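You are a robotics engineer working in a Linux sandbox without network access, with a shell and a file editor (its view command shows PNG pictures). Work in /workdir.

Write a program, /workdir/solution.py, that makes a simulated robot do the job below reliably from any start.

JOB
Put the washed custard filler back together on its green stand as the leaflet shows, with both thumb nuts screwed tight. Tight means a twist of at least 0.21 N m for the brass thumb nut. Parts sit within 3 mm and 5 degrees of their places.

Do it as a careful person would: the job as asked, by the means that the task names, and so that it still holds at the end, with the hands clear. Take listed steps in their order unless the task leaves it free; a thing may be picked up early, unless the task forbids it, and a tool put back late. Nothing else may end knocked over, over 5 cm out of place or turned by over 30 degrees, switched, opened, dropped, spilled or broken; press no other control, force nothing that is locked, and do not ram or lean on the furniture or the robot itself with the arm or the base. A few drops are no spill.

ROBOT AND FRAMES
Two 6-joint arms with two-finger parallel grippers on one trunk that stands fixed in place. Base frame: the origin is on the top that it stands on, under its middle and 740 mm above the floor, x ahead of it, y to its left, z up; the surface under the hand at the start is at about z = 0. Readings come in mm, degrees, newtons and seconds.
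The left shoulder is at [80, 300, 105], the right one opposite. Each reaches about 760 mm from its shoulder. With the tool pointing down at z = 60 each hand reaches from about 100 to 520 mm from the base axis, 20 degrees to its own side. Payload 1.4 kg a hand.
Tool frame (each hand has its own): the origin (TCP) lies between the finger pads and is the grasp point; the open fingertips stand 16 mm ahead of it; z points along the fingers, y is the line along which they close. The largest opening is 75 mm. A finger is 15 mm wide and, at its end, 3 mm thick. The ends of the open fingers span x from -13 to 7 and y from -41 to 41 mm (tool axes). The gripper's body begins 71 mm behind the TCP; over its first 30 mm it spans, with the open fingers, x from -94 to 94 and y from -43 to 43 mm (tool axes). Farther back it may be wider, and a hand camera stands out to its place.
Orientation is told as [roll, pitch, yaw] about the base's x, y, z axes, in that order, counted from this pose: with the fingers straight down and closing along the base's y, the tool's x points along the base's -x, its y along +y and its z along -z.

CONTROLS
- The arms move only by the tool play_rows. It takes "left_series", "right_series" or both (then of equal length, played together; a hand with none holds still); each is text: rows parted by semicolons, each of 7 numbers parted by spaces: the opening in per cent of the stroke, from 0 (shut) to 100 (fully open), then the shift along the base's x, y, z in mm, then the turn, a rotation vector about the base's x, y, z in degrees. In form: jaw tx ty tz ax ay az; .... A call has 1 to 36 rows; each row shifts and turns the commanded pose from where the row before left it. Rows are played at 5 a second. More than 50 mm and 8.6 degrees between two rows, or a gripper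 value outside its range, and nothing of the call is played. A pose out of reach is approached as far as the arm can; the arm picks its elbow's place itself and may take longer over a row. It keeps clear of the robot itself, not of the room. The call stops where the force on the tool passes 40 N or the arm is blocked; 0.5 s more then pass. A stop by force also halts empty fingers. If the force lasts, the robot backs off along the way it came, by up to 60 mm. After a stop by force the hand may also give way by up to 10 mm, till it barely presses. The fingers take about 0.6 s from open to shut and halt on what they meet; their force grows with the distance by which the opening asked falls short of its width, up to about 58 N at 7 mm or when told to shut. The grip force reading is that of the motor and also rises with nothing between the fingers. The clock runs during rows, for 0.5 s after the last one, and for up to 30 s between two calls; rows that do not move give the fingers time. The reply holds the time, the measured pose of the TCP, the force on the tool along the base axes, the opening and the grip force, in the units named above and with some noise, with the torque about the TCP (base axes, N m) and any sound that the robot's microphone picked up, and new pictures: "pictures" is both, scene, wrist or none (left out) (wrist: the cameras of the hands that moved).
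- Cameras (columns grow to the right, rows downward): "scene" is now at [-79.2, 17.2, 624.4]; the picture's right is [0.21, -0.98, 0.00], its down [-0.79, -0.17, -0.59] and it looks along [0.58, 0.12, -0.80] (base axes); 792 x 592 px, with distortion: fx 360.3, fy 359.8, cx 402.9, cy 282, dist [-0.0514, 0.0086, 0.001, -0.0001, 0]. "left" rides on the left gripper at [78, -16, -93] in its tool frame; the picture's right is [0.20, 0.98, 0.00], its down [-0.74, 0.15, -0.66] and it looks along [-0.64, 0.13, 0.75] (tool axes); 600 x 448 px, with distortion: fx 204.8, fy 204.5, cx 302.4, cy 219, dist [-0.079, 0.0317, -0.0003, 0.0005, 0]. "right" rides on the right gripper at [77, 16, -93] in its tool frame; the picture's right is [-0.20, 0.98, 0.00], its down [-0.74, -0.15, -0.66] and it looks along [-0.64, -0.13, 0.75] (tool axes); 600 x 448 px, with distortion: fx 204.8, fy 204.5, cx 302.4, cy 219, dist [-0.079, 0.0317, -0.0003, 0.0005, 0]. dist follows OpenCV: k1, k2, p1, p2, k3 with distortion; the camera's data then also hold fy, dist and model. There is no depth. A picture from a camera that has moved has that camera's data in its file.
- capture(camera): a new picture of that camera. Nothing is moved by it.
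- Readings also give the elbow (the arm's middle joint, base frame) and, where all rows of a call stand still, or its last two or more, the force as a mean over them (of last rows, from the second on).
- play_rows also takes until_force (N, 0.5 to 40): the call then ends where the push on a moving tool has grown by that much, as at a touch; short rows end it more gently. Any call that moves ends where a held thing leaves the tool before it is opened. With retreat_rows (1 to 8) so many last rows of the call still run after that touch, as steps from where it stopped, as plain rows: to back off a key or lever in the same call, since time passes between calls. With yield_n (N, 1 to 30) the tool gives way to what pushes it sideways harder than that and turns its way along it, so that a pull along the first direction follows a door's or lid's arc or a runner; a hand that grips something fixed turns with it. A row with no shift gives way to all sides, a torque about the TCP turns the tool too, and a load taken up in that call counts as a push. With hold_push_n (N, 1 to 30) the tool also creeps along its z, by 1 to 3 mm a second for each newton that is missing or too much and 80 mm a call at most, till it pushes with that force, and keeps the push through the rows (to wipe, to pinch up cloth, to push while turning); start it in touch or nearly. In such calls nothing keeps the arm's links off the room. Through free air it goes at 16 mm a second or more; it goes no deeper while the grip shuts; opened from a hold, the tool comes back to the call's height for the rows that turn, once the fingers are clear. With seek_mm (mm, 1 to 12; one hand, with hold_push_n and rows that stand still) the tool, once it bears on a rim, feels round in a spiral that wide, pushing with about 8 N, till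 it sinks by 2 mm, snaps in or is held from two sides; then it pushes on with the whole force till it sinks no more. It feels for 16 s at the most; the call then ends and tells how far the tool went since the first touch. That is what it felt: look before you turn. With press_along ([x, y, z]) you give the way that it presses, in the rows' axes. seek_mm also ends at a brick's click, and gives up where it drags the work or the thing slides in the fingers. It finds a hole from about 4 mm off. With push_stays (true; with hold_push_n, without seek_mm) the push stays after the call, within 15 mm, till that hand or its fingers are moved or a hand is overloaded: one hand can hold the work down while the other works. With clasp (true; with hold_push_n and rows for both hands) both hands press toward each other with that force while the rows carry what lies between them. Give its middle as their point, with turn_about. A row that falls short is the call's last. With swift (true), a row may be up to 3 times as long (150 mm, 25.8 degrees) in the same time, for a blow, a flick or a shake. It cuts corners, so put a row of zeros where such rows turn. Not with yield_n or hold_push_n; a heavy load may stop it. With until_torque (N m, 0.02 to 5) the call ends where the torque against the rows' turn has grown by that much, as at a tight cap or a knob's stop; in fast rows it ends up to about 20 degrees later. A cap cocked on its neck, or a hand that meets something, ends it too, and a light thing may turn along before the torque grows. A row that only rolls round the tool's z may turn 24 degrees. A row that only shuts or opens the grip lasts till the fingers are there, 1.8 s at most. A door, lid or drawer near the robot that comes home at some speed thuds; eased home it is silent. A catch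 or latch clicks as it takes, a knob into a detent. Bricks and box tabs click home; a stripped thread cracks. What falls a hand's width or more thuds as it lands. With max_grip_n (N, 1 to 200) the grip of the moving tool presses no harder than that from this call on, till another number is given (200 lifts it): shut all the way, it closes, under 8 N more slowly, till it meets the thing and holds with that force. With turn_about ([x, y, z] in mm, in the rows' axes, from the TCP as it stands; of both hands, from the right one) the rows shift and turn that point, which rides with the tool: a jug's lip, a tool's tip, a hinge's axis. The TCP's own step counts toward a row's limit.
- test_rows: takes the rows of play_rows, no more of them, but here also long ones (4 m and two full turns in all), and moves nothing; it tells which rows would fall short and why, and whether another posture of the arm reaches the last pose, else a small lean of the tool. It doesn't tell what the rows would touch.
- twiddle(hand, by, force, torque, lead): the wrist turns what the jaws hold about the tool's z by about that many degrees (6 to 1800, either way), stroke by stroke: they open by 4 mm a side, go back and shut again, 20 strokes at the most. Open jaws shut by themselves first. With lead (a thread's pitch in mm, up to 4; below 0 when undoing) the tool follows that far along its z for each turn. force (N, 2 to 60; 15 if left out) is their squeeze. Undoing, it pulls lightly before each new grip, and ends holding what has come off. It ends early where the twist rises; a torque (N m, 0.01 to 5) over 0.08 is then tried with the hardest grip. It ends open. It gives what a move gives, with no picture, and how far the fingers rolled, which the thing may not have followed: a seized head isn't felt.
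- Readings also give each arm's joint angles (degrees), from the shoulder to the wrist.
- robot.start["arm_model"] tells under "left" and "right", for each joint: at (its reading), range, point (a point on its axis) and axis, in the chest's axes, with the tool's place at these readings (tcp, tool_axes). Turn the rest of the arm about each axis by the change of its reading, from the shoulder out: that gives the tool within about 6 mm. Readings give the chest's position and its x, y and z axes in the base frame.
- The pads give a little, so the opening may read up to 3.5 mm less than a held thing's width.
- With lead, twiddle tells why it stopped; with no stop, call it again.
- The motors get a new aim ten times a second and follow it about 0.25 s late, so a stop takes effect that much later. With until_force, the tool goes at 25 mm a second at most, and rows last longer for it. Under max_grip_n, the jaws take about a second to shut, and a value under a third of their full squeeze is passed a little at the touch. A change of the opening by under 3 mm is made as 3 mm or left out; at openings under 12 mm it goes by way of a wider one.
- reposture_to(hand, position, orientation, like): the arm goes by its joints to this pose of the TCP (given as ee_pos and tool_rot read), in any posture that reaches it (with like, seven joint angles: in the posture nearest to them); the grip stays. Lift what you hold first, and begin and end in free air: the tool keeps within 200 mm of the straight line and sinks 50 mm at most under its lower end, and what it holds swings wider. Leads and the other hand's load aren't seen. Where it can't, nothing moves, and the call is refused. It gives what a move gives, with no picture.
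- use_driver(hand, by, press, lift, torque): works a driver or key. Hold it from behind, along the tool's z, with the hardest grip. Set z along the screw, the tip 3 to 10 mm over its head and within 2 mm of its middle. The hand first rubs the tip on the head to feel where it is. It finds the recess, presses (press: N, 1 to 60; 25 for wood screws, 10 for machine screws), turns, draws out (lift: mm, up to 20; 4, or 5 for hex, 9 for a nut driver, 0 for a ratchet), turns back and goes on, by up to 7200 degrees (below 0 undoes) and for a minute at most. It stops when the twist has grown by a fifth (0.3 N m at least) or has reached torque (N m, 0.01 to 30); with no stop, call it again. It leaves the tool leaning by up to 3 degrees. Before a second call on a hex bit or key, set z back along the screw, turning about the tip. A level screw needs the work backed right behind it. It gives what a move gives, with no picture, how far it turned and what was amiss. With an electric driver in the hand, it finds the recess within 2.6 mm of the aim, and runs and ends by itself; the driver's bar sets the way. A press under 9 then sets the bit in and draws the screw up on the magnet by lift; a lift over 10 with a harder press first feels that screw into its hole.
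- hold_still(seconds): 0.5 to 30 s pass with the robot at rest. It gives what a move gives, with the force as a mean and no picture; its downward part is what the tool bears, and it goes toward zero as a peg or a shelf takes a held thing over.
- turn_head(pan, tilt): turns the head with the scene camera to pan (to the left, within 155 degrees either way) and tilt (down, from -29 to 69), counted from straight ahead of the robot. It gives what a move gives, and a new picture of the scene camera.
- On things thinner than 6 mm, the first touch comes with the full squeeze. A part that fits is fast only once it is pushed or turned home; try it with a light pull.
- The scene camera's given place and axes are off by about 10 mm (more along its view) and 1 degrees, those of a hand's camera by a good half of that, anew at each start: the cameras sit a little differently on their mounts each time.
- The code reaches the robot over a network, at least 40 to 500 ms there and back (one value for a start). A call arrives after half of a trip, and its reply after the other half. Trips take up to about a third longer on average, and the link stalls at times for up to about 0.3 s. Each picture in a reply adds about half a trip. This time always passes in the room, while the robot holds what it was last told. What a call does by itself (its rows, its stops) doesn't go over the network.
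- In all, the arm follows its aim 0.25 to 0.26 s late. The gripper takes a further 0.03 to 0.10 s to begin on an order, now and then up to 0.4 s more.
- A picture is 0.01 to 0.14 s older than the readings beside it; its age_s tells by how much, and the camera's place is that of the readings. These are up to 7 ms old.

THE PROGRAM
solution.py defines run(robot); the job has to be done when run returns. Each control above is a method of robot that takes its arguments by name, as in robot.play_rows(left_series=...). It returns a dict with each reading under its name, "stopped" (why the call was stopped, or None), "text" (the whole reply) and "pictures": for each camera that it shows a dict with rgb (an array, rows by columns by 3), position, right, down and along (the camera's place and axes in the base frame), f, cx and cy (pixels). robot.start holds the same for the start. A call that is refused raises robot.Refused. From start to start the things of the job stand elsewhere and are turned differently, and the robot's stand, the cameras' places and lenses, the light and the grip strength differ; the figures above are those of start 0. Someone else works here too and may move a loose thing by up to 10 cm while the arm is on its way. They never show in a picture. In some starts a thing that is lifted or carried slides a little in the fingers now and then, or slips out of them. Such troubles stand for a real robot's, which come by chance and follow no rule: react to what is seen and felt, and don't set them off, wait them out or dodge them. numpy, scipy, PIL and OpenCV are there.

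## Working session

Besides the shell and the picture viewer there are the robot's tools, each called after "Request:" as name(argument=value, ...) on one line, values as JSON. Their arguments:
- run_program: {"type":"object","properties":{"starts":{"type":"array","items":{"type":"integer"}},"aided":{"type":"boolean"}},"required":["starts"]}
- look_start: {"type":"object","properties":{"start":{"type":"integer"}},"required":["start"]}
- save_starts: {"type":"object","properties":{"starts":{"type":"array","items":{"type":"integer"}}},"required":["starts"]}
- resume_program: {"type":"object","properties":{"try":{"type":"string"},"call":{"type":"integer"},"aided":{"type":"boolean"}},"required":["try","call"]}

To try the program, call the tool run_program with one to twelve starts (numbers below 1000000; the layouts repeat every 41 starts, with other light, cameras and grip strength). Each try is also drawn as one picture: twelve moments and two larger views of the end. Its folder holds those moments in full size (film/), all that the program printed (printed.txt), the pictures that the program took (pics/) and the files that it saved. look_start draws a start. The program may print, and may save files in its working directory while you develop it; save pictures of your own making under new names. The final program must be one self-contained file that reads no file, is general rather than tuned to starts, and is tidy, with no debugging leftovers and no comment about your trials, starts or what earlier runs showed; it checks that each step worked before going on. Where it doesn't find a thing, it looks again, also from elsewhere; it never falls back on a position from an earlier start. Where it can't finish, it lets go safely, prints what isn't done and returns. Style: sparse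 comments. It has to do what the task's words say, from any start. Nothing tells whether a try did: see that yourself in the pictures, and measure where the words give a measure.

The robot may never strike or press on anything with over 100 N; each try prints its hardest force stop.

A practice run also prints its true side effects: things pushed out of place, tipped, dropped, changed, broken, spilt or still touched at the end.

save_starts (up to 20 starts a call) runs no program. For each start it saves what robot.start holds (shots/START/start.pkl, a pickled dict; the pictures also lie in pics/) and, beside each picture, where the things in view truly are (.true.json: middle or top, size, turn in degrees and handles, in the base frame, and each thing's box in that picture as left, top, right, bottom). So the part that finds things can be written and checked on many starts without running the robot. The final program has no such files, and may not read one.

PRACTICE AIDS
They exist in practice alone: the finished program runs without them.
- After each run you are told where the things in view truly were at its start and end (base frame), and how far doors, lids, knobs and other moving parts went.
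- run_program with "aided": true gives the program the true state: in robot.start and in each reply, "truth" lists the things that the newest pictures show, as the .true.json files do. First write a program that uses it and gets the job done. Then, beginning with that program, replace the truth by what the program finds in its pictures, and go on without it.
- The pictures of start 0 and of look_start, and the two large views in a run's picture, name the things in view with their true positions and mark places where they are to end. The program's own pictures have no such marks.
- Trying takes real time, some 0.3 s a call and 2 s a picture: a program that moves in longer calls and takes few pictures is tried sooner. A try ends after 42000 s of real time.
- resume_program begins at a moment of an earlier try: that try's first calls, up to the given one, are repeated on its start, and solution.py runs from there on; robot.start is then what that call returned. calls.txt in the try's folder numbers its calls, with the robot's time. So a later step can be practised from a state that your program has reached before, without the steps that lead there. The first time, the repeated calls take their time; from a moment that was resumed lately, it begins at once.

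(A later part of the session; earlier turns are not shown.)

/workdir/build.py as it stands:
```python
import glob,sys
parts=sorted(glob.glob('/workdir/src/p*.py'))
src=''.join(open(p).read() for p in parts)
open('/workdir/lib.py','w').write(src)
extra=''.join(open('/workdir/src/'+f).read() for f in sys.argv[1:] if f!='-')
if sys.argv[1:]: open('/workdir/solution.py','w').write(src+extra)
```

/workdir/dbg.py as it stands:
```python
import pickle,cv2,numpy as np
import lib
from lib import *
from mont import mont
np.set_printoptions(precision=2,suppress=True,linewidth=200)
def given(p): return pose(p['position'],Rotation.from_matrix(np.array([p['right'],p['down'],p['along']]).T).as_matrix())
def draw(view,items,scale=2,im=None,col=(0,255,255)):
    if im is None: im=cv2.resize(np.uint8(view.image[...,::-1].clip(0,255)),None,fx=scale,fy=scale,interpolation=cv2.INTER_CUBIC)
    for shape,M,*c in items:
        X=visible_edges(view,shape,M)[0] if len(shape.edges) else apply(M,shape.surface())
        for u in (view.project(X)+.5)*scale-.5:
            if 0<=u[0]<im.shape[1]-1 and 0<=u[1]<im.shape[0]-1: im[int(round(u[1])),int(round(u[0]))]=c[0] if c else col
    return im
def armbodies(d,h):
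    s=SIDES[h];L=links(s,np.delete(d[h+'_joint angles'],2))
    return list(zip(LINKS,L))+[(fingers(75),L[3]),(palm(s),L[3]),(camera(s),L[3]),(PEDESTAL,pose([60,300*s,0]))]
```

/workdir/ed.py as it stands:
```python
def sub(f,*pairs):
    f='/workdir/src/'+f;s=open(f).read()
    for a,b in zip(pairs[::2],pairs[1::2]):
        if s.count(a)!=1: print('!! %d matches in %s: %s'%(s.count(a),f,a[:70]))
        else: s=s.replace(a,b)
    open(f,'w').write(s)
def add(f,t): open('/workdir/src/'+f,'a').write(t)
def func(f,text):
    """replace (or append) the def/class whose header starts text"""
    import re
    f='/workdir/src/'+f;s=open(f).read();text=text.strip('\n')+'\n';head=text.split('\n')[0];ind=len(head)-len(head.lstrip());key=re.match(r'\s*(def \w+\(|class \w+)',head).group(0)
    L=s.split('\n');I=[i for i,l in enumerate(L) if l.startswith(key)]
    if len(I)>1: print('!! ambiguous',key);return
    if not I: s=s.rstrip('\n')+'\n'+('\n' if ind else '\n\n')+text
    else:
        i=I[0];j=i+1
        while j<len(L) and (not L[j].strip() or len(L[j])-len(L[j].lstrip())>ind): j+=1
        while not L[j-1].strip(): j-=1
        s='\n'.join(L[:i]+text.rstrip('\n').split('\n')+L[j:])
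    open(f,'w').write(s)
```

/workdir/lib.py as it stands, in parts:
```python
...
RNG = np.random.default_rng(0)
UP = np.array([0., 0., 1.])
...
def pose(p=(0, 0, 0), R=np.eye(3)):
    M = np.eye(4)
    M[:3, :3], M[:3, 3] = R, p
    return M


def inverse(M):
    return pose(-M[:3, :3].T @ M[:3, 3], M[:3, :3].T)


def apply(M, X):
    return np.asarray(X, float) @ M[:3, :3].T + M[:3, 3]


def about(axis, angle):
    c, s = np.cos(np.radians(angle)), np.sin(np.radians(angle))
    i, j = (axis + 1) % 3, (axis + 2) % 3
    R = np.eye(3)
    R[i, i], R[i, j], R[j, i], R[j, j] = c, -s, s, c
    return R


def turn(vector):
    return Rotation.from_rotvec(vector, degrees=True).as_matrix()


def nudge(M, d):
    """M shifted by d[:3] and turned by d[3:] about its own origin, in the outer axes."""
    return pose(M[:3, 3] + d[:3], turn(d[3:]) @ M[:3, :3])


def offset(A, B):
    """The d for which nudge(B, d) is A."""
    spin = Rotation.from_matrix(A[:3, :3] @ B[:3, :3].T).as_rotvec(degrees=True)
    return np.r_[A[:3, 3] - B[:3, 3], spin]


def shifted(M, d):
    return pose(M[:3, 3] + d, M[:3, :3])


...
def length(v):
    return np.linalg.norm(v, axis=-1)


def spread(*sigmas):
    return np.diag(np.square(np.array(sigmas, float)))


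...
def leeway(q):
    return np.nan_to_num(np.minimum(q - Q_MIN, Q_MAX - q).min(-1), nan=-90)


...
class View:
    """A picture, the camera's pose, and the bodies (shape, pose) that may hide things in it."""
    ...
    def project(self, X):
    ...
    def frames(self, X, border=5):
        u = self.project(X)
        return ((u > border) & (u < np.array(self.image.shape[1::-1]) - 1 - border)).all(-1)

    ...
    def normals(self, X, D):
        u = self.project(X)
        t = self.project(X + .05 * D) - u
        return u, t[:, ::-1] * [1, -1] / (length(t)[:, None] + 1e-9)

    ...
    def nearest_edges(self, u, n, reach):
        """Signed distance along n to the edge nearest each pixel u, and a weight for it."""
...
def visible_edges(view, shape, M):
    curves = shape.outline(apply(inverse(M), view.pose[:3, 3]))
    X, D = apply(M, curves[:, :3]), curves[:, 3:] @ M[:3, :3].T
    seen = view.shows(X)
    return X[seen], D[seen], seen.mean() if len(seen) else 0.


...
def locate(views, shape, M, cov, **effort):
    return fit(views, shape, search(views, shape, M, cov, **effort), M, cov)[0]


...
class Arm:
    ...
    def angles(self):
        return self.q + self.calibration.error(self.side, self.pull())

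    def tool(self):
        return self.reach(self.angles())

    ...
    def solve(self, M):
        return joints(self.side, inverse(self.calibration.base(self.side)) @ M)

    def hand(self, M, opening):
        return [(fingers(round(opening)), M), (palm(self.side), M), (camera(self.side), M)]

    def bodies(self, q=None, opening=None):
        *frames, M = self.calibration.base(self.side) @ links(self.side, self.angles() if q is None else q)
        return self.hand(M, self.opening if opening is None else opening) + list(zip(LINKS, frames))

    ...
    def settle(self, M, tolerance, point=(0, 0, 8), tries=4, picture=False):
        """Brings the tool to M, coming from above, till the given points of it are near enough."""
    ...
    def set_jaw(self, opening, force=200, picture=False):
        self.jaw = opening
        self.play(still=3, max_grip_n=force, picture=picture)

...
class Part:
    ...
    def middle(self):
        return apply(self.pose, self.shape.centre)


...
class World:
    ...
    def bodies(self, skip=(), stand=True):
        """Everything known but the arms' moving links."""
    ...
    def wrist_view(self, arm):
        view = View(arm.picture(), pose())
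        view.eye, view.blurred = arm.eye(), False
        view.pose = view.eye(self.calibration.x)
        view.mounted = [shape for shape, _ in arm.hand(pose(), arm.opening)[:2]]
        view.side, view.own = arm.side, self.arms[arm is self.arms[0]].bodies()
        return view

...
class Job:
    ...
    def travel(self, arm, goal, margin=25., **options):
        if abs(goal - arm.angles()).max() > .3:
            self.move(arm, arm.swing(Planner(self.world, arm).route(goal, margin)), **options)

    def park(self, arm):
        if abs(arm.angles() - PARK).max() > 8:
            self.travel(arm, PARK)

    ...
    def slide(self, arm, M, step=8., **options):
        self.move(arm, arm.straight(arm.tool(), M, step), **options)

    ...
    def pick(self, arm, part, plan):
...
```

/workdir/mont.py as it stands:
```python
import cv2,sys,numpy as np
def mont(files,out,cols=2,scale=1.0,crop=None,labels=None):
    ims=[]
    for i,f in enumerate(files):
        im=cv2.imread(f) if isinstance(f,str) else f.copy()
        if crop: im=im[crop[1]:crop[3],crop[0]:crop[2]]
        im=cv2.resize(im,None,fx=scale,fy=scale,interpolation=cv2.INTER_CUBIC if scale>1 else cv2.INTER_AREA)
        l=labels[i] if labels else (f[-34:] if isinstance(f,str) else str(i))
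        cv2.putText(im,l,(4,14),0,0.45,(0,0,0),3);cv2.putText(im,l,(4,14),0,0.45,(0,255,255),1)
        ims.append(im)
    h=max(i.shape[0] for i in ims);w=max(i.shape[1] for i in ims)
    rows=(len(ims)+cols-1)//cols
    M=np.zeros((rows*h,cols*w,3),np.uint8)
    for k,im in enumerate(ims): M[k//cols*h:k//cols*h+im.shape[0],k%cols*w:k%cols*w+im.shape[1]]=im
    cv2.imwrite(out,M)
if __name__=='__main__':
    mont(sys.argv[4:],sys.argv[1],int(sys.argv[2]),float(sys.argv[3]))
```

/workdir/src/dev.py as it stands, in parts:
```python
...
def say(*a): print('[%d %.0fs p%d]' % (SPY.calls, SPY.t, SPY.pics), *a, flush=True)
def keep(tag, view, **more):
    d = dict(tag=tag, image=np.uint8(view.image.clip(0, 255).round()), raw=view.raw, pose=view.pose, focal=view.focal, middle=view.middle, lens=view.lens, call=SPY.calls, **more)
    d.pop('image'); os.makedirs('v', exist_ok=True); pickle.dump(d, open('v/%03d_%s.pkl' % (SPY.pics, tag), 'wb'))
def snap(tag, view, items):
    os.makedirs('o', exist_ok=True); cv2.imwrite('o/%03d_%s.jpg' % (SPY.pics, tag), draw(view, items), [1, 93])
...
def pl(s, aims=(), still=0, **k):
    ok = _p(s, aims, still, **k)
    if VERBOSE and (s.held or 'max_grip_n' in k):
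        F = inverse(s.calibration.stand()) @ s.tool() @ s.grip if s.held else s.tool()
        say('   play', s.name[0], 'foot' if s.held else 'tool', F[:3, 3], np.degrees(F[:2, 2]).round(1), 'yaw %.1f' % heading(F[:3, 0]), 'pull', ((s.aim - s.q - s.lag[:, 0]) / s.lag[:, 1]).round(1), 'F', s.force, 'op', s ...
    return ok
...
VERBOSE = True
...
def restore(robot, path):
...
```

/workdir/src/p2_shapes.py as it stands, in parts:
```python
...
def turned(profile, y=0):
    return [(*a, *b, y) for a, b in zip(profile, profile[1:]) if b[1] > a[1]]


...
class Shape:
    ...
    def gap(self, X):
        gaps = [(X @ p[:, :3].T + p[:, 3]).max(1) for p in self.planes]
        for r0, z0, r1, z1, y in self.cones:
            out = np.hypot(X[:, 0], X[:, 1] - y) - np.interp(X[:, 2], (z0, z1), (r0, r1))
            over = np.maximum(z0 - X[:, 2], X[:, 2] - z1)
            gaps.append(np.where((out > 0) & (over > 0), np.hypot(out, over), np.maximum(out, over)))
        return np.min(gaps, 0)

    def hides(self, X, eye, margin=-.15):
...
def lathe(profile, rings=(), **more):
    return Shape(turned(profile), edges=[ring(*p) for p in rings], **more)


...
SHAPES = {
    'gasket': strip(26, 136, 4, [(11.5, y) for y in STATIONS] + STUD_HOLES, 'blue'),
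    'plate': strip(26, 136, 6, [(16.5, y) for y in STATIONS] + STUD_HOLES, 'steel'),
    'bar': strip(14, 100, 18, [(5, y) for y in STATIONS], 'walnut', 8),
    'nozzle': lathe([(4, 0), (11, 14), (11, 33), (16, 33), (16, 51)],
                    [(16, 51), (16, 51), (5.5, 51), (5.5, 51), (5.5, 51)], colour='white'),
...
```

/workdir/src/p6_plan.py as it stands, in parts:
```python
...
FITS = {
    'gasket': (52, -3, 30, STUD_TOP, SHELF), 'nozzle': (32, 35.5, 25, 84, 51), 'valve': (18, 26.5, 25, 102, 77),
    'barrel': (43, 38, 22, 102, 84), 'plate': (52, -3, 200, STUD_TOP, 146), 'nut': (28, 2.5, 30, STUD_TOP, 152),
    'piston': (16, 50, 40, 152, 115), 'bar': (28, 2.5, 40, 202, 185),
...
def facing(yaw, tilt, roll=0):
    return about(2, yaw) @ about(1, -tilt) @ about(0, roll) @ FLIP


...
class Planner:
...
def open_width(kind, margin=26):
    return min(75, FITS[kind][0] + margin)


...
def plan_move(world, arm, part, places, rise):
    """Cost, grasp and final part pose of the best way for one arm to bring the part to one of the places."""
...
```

View /tmp/m.png

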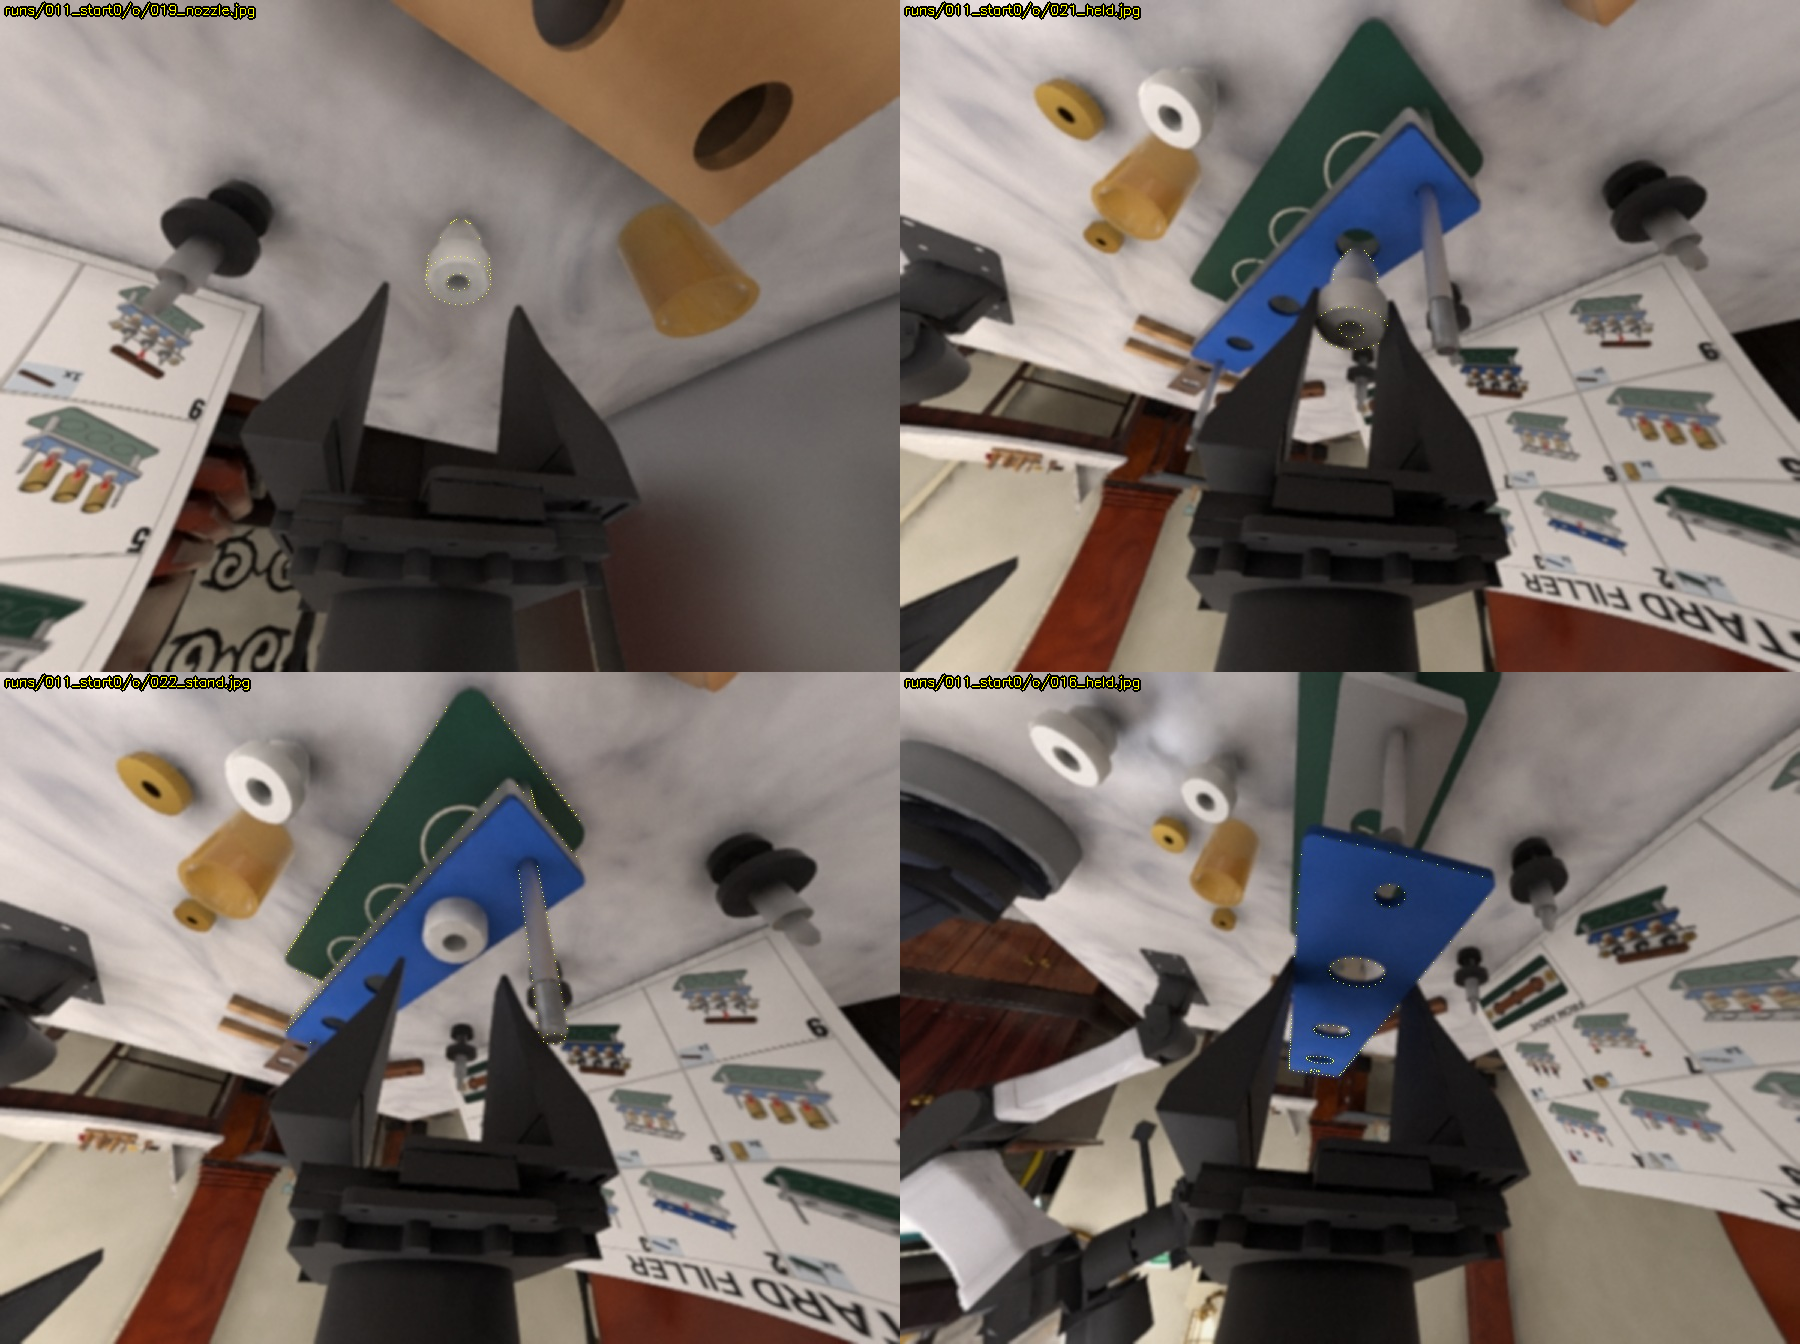

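```bash
cd /workdir && cat > src/x2.py <<'E'
def show(job, arm, part):
    w = job.world; other = job.arms[arm is job.arms[0]]
    best = None
    for k in range(4000):
        R = facing(-arm.side * RNG.uniform(20, 70), RNG.uniform(60, 90), RNG.uniform(-10, 10))
        M = pose([RNG.uniform(300, 420), RNG.uniform(-30, 30), RNG.uniform(300, 380)], R)
        q = arm.solve(M)
        if leeway(q) > 5 and Planner(w, arm).gap(q, arm.opening, 61) > 60: break
    job.travel(arm, q, picture=True); view = w.wrist_view(arm); w.bodies()
    keep('own_' + part.kind, view, M=part.pose)
    mount = job.calibration.mount(other.side)
    for el in (0, -35, -70, 45):
        w.bodies(); pl = Planner(w, other); mid = part.middle(); found = None
        view = View(job.robot.start['pictures'][other.name], pose())
        for k in range(30000):
            az, e = RNG.uniform(0, 360), el + RNG.uniform(-1, 1) * (6 + k / 1200)
            d = part.pose[:3, :3] @ about(2, az) @ about(1, -e) @ [1, 0, 0]
            far = RNG.uniform(1, 1.3) * {'bar': 90, 'piston': 85}.get(part.kind, 60) * (1 + k / 40000)
            ray = np.array([RNG.uniform(-.5, .5), RNG.uniform(-.7, -.2), 1]); ray /= length(ray)
            C = Rotation.align_vectors([-d], [ray])[0].as_matrix(); C = turn(d * RNG.uniform(0, 360)) @ C
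            cam = pose(mid + far * d, C); M = cam @ inverse(mount); q = other.solve(M)
            if not leeway(q) > 3: continue
            view.pose, view.bodies = cam, other.hand(M, other.opening)[:2] + arm.hand(arm.tool(), arm.opening)
            if visible_edges(view, part.shape, part.pose)[2] < (.6 if part.kind != 'bar' else .4): continue
            if pl.gap(q, other.opening, 15) > 14: found = q; break
        if found is None: say('no view', el); continue
        try: job.travel(other, found, 20, picture=True)
        except Trouble as t: say(t); continue
        view = w.wrist_view(other); keep('show_' + part.kind, view, M=part.pose); snap('show', view, [(part.shape, part.pose, (0, 255, 255))]); say('view', part.kind, round(e), round(far))
    job.park(other)
def run(robot):
    global VERBOSE
    job = restore(robot, '/workdir/runs/011_start0/ck_ready.pkl'); w = job.world; VERBOSE = False
    for kind in ('nozzle', 'valve', 'barrel', 'piston', 'nut', 'bar'):
        try:
            opts = [(plan_move(w, arm, p, np.array([p.pose]), 45)[0], k, j) for k, arm in enumerate(job.arms) for j, p in enumerate(w.parts) if p.kind == kind]
            c, k, j = min(opts); arm, part = job.arms[k], w.parts[j]; say(kind, c, arm.name)
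            job.pick(arm, part, lambda: plan_move(w, arm, part, np.array([part.pose]), 45))
            T = arm.tool(); q = arm.angles(); say('opening', arm.opening)
            show(job, arm, part)
            job.travel(arm, q); arm.settle(shifted(T, -3 * UP), 1); job.slide(arm, shifted(T, -38 * UP), 4)
            arm.set_jaw(open_width(kind)); w.bodies(); part.arm = arm.held = None
            job.slide(arm, shifted(arm.tool(), 50 * UP), 6)
        except Trouble as t:
            say('trouble', t); return
E
python - <<'E'
from ed import *
sub('p6_plan.py',"'nozzle': (32, 35.5, 25, 84, 51), 'valve': (18, 26.5, 25, 102, 77)","'nozzle': (32, 37.5, 25, 84, 48.5), 'valve': (18, 26.5, 25, 99.5, 74.5)",
"'barrel': (43, 38, 22, 102, 84)","'barrel': (43, 38, 22, 99.5, 84)")
sub('p2_shapes.py',"(11, 33), (16, 33), (16, 51)]","(11, 35.5), (16, 35.5), (16, 51)]")
E
python build.py dev.py x2.py && python -c "import solution"
```

```text
(no output)
```

Request:
resume_program(try="011_start0", call=16)

```text
start 0: the program ran to its end; ended at 585 s after 134 calls; force stops 0; side effects: none; picture: runs/012_start0/film.png
truly, at the start (base frame, mm): custard filler stand middle [315.0, 50.0, 84.0], turned -90.0 degrees; white nozzle middle [408.0, 368.0, 26.0], turned 17.0 degrees; white nozzle middle [209.0, 99.0, 26.0], turned -172.0 degrees; white nozzle middle [131.0, 104.0, 26.0], turned -152.0 degrees; blue gasket middle [255.0, -260.0, 18.0], turned -90.0 degrees; red valve middle [245.0, 420.0, 42.0], turned -90.0 degrees; red valve middle [245.0, 350.0, 42.0], turned -90.0 degrees; red valve middle [245.0, 280.0, 42.0], turned -90.0 degrees; amber barrel middle [355.0, 473.0, 31.0], turned 30.0 degrees; amber barrel middle [208.0, 32.0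, 31.0], turned 175.0 degrees; amber barrel middle [167.0, 487.0, 31.0], turned -76.0 degrees; clamp plate middle [345.0, -260.0, 19.0], turned -90.0 degrees; wooden push bar middle [460.0, -266.0, 21.0], turned 52.0 degrees; black piston middle [490.0, -60.0, 44.0], turned -4.0 degrees; black piston middle [452.0, 250.0, 44.0], turned -57.0 degrees; black piston middle [461.0, 91.0, 44.0], turned 20.0 degrees
truly, at the end (base frame, mm): custard filler stand middle [315.0, 50.0, 84.0], turned -90.0 degrees; white nozzle middle [407.0, 369.0, 26.0], turned 17.0 degrees; white nozzle middle [209.0, 99.0, 26.0], turned -172.0 degrees; white nozzle middle [131.0, 104.0, 26.0], turned -152.0 degrees; blue gasket middle [255.0, -260.0, 18.0], turned -90.0 degrees; red valve middle [245.0, 420.0, 42.0], turned -90.0 degrees; red valve middle [244.0, 349.0, 42.0], turned -95.0 degrees; red valve middle [245.0, 280.0, 42.0], turned -90.0 degrees; amber barrel middle [355.0, 473.0, 31.0], turned 30.0 degrees; amber barrel middle [209.0, 32.0, 31.0], turned 175.0 degrees; amber barrel middle [167.0, 487.0, 31.0], turned -76.0 degrees; clamp plate middle [345.0, -260.0, 19.0], turned -90.0 degrees; wooden push bar middle [457.0, -266.0, 22.0], turned 52.0 degrees; black piston middle [490.0, -60.0, 44.0], turned -4.0 degrees; black piston middle [449.0, 249.0, 44.0], turned -57.0 degrees; black piston middle [461.0, 91.0, 44.0], turned 20.0 degrees
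[16 0s p12] nozzle 12.01897806568737 left
[25 110s p14] opening 31.2
[27 120s p16] view nozzle -4 70
[28 125s p17] view nozzle -39 66
[29 130s p18] view nozzle -59 84
[31 140s p19] view nozzle 41 70
[40 170s p19] valve 12.1909482336397 left
[49 194s p21] opening 16.7
[51 204s p23] view valve 0 62
[52 208s p24] view valve -38 76
[54 218s p25] view valve -75 78
[56 232s p26] view valve 30 78
[62 254s p26] barrel 11.671260358814301 left
[69 275s p28] opening 42.2
[71 286s p30] view barrel -4 63
[72 290s p31] view barrel -34 71
[73 293s p32] view barrel -64 69
[73 293s p32] no free way for the right arm
[81 322s p32] piston 12.960868843294207 left
[90 347s p34] opening 14.8
[92 358s p36] view piston 1 104
[93 362s p37] view piston -34 98
[94 369s p38] view piston -69 102
[96 383s p39] view piston 42 98
[105 412s p39] nut 18.34229777558127 right
[113 437s p41] opening 27.0
[115 446s p43] view nut 1 62
[116 451s p44] view nut -31 72
[117 455s p45] view nut -64 77
[119 468s p46] view nut 39 63
[128 496s p46] bar 18.607462792700655 right
[135 517s p48] opening 27.4
[137 528s p50] view bar -3 114
[138 532s p51] view bar -36 111
[140 549s p52] view bar -70 118
[141 557s p53] view bar 40 101
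```

```bash
cd /workdir && cat > prof.py <<'E'
from dbg import *
import glob,sys
def load(f):
    d=pickle.load(open(f,'rb'));v=View(dict(rgb=d['raw'],f=d['focal'][0],fy=d['focal'][1],cx=d['middle'][0],cy=d['middle'][1],dist=d['lens']),d['pose']);v.raw=d['raw'];return v,d
def virt(v,M,c,half,size=440,gain=1):
    X=apply(M,c);d=X-v.pose[:3,3];D=length(d);d/=D;r=np.cross(d,M[:3,2]);r/=length(r);dn=np.cross(d,r)
    g=(np.arange(size)-(size-1)/2)/size*2*half
    P=X+g[None,:,None]*r+g[:,None,None]*dn;u=v.project(P).astype(np.float32)
    im=cv2.remap(v.raw,u[...,0],u[...,1],cv2.INTER_CUBIC)
    im=np.uint8(255*(im/255.*gain).clip(0,1)**.7)
    return View(dict(rgb=im,f=D*size/2/half,fy=D*size/2/half,cx=(size-1)/2,cy=(size-1)/2,dist=[0]*5),pose(v.pose[:3,3],np.c_[r,dn,d])),im[...,::-1].copy()
if __name__=='__main__':
    ims=[]
    for k in sys.argv[2:]:
        for f in sorted(glob.glob(f'runs/{sys.argv[1]}/v/*show_{k}.pkl')):
            v,d=load(f);s=SHAPES[k];vv,im=virt(v,d['M'],s.centre,s.radius*1.15,gain=1.3);ims.append(im)
        while len(ims)%4: ims.append(ims[-1]*0)
    mont(ims,'/tmp/m.png',4)
E
python prof.py 012_start0 nozzle valve barrel; cp /tmp/m.png /tmp/m1.png; python prof.py 012_start0 piston nut bar
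```

```text
(no output)
```

View /tmp/m1.png

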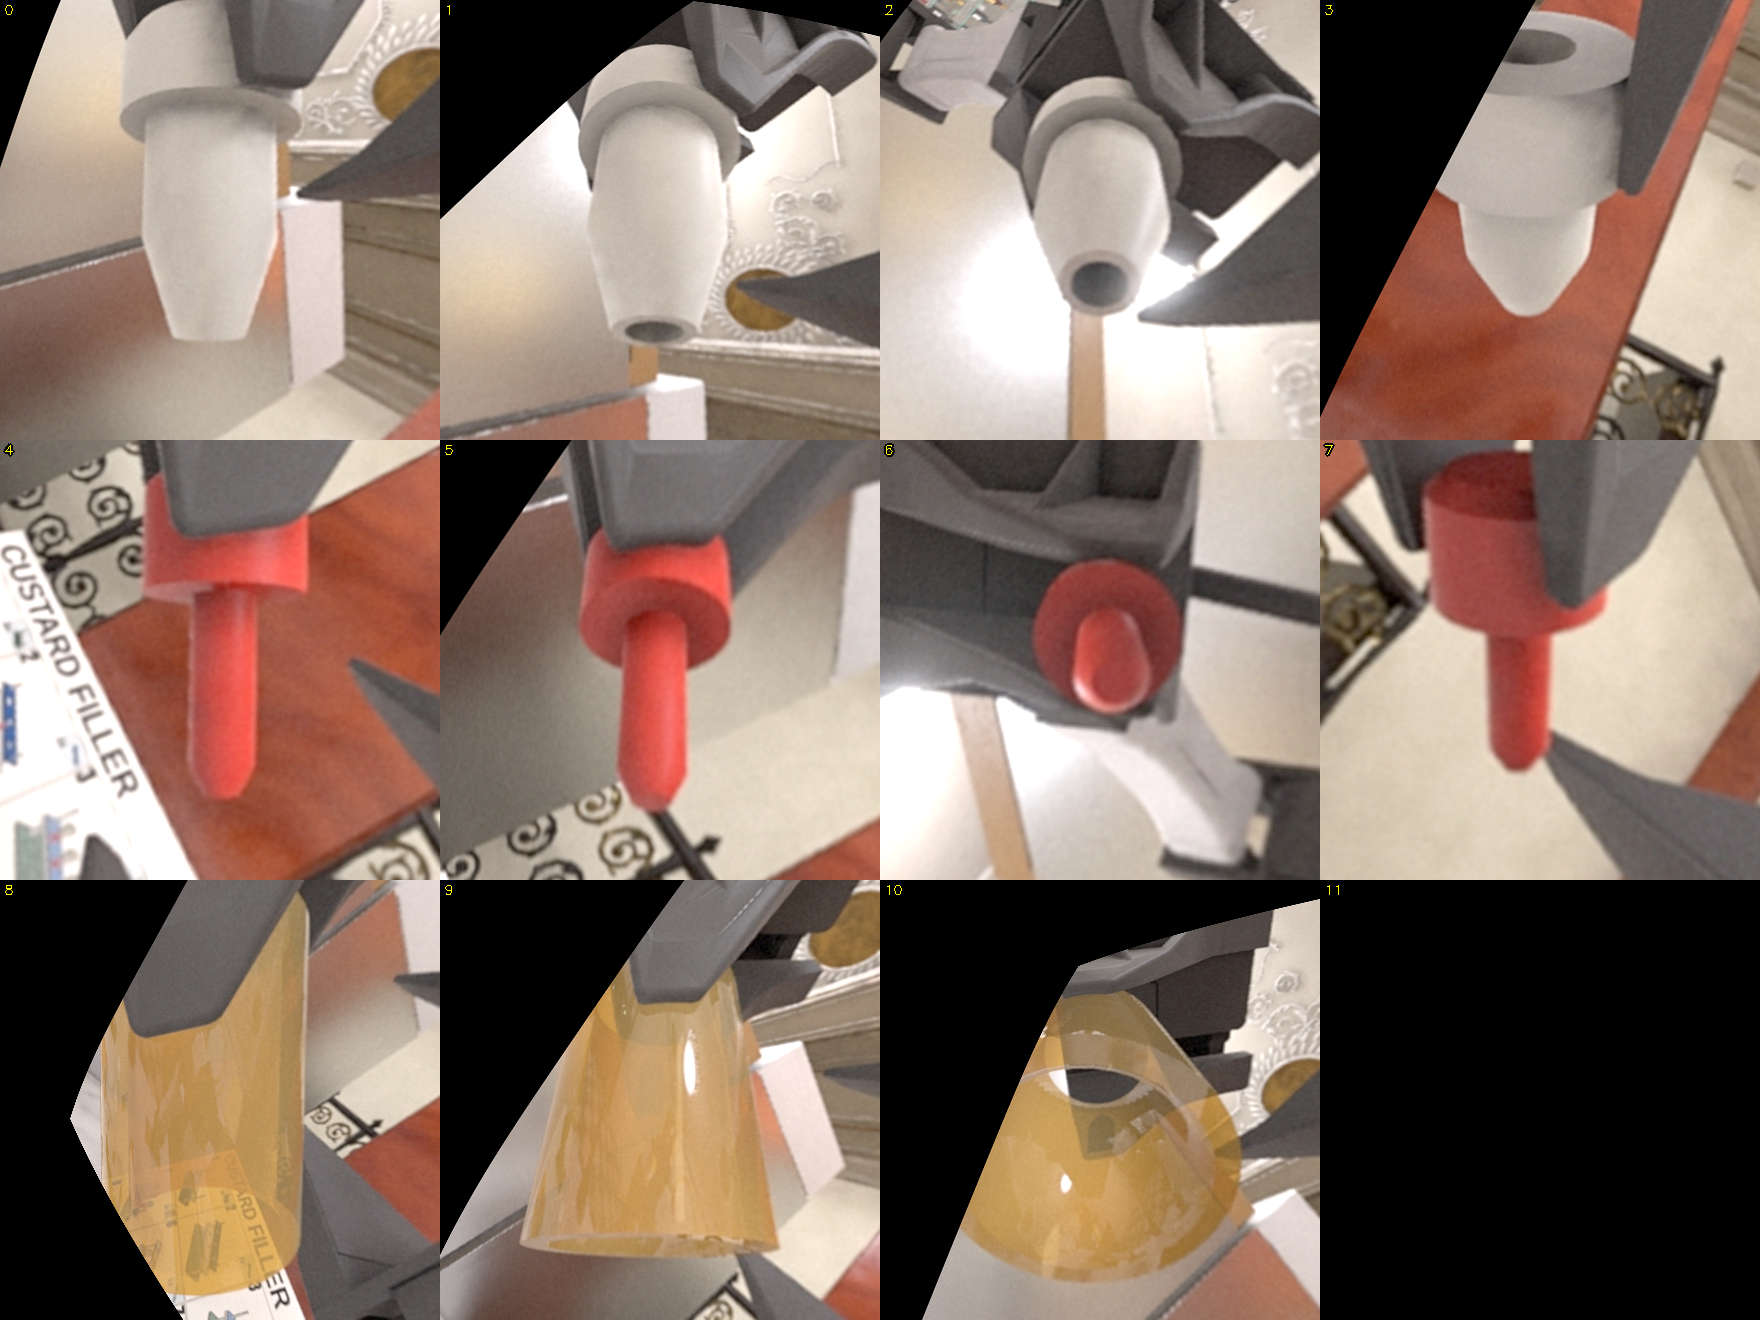

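View /tmp/m.png

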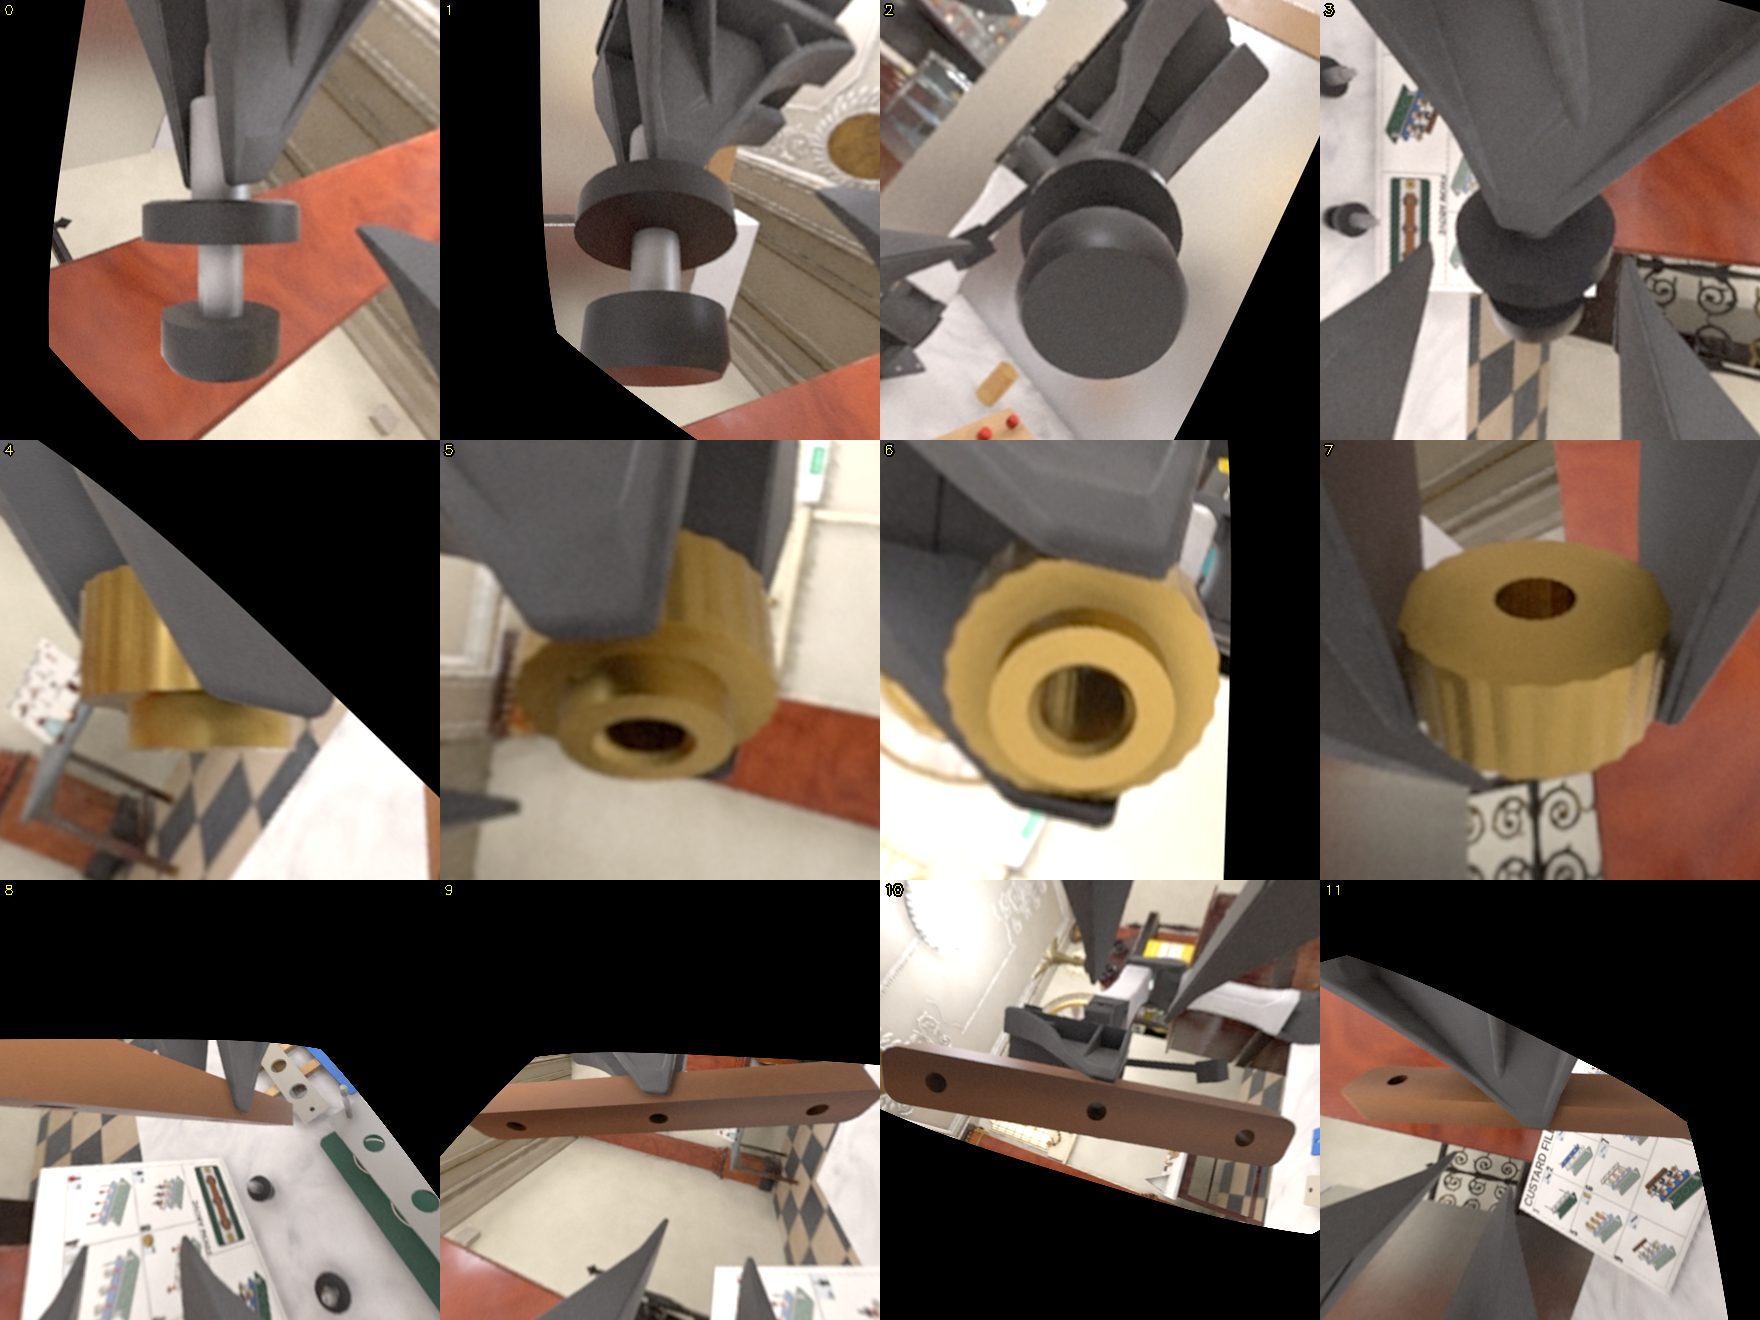

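```bash
cd /workdir && cat > prof2.py <<'E'
from prof import *
from scipy.optimize import least_squares
DEF={
'nozzle':(dict(rt=6.3,zt=14,rb=11,zh=35.5,bore=6,b2=4),lambda p:([(p['rt'],0),(p['rb'],p['zt']),(p['rb'],p['zh']),(16,p['zh']),(16,51)],[(p['rt'],0),(p['b2'],0),(16,p['zh']),(16,51),(p['bore'],51)])),
'valve':(dict(rt=1.8,zt=4,rb=3.6,zh=24,rh=9),lambda p:([(p['rt'],0),(p['rb'],p['zt']),(p['rb'],p['zh']),(p['rh'],p['zh']),(p['rh'],35)],[(p['rt'],0),(p['rh'],p['zh']),(p['rh'],35)])),
'barrel':(dict(ri=17.5,ro=21.5),lambda p:([(p['ro'],0),(p['ro'],62)],[(p['ro'],0),(p['ri'],0),(p['ro'],62),(p['ri'],62)])),
'piston':(dict(rt=14,zt=4,rb=15.8,zh=14,rs=6,zc=34,zd=45,ru=7.5,zu=72),lambda p:([(p['rt'],0),(p['rb'],p['zt']),(p['rb'],p['zh']),(p['rs'],p['zh']),(p['rs'],p['zc']),(21,p['zc']),(21,p['zd']),(p['ru'],p['zd']),(p['ru'],p['zu']),(4,p['zu']),(4,87)],[(p['rt'],0),(p['rb'],p['zh']),(21,p['zc']),(21,p['zd']),(p['ru'],p['zu'])])),
'nut':(dict(rh=9,zh=5,bore=4,ch=5.2,ro=13.8),lambda p:([(p['rh'],0),(p['rh'],p['zh']),(p['ro'],p['zh']),(p['ro'],17)],[(p['rh'],0),(p['ch'],0),(p['ro'],p['zh']),(p['ro'],17),(p['bore'],17)])),
}
def curves(prof,rings,eye):
    C=[]
    for r,z in rings:
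        a=np.linspace(0,2*np.pi,48,endpoint=False);C.append(np.c_[r*np.cos(a),r*np.sin(a),z+0*a,-np.sin(a),np.cos(a),0*a])
    ok=[np.ones(len(C)*48,bool)]
    for r0,z0,r1,z1,y in turned(prof):
        c=(r0+(r1-r0)*(eye[2]-z0)/(z1-z0))/np.hypot(*eye[:2])
        for a in np.arctan2(eye[1],eye[0])+np.arccos(np.clip(c,-1,1))*np.array([-1,1]):
            d=np.array([np.cos(a),np.sin(a),0]);A,B=d*r0+[0,0,z0],d*r1+[0,0,z1];t=np.linspace(.1,.9,12)
            C.append(np.c_[A+np.outer(t,B-A),np.tile((B-A)/length(B-A),(12,1))]);ok.append(np.full(12,abs(c)<.95))
    return np.vstack(C),np.concatenate(ok)
ims=[]
for kind in sys.argv[2:]:
    p0,f=DEF[kind];keys=list(p0);x=np.array(list(p0.values()),float)
    fs=sorted(glob.glob(f'runs/{sys.argv[1]}/v/*show_{kind}.pkl'));own=load(glob.glob(f'runs/{sys.argv[1]}/v/*own_{kind}.pkl')[0])
    V=[load(k) for k in fs];Ms=[]
    for v,d in V:
        pr,ri=f(p0);s=lathe(pr,ri,clear=kind=='barrel');Ms.append(locate([v],s,d['M'],spread(2,2,2,2,2,2),count=1500,rounds=6))
    for it,reach in enumerate((4,3,3,2,2,2)):
        pr,ri=f(dict(zip(keys,x)));s=lathe(pr,ri);T=[]
        for (v,d),M in zip(V,Ms):
            eye=apply(inverse(M),v.pose[:3,3]);C,ok=curves(pr,ri,eye)
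            if kind!='barrel': ok&=~s.hides(C[:,:3],eye)
            X=apply(M,C[:,:3]);ok&=v.frames(X);u,n=v.normals(X,C[:,3:]@M[:3,:3].T);m,w=v.nearest_edges(u,n,reach);T.append((u+n*m[:,None],n,np.sqrt(w*ok)))
        def res(z):
            pr,ri=f(dict(zip(keys,z)));R=[(z[:len(x)]-list(p0.values()))*.2,z[len(x):]*.05]
            for k,((v,d),M,(u,n,w)) in enumerate(zip(V,Ms,T)):
                M=nudge(M,z[len(x)+6*k:][:6]);C,_=curves(pr,ri,apply(inverse(M),v.pose[:3,3]));R.append(((v.project(apply(M,C[:,:3]))-u)*n).sum(1)*w)
            return np.concatenate(R)
        z=least_squares(res,np.r_[x,np.zeros(6*len(V))],loss='cauchy',f_scale=reach/5,max_nfev=15).x;x=z[:len(x)];Ms=[nudge(M,z[len(x)+6*k:][:6]) for k,M in enumerate(Ms)]
    print(kind,dict(zip(keys,x.round(2).tolist())));pr,ri=f(dict(zip(keys,x)));s=lathe(pr,ri,clear=kind=='barrel')
    for (v,d),M in zip(V,Ms):
        print('   ',offset(M,d['M']));vv,im=virt(v,M,s.centre,s.radius*1.15,330,gain=1.3)
        for u in vv.project(visible_edges(vv,s,M)[0]): cv2.circle(im,tuple(np.int32(u.round())),1,(255,0,0),-1)
        ims.append(im)
    while len(ims)%4: ims.append(ims[-1]*0)
mont(ims,'/tmp/m.png',4)
E
python prof2.py 012_start0 nozzle valve barrel piston nut
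```

```text
nozzle {'rt': 5.98, 'zt': 15.98, 'rb': 11.54, 'zh': 35.79, 'bore': 7.41, 'b2': 4.07}
    [-6.15  1.37 -0.6  13.8  -4.51 -3.42]
    [ -4.53   0.64  -0.42 -27.57   8.18  11.17]
    [ -4.95   0.64   0.72 -26.28   7.5   10.72]
    [-3.48  3.54  0.77 -2.46  0.12 -1.14]
valve {'rt': 2.2, 'zt': 3.45, 'rb': 3.89, 'zh': 23.19, 'rh': 9.66}
    [1.76 2.12 1.23 0.65 0.96 1.04]
    [ 4.69  4.2   0.8  -1.66  8.41  6.81]
    [-0.5   4.93  1.13  0.1   2.23  2.58]
    [ 3.    2.3   0.31 -0.2   4.22  3.28]
barrel {'ri': 17.82, 'ro': 21.35}
    [-4.03  2.9  -0.94  0.5   0.6   0.5 ]
    [ -0.98   0.98  -1.09 -11.28   9.62  10.86]
    [ -2.72   1.36  -0.23 -10.     8.45  10.26]
piston {'rt': 14.1, 'zt': 4.33, 'rb': 16.04, 'zh': 13.21, 'rs': 6.1, 'zc': 33.36, 'zd': 42.57, 'ru': 8.03, 'zu': 70.01}
    [-3.18  3.55  1.27 -2.34  2.82  1.06]
    [-2.29  2.87 -0.17 -0.62  0.57  0.27]
    [-0.53  3.52 -0.49  0.08 -0.48  0.09]
    [-3.74  1.24  0.94 -2.98  3.26  1.62]
nut {'rh': 8.8, 'zh': 5.13, 'bore': 4.2, 'ch': 5.15, 'ro': 13.92}
    [ 1.26  1.37  0.67 -0.92  1.51 -1.13]
    [ 1.76  3.1  -0.19  1.91  0.86 -0.63]
    [ 4.31  4.01 -0.38  4.97  2.13 -0.64]
    [ 0.21  0.66 -0.08  3.13  2.68 -1.78]
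```

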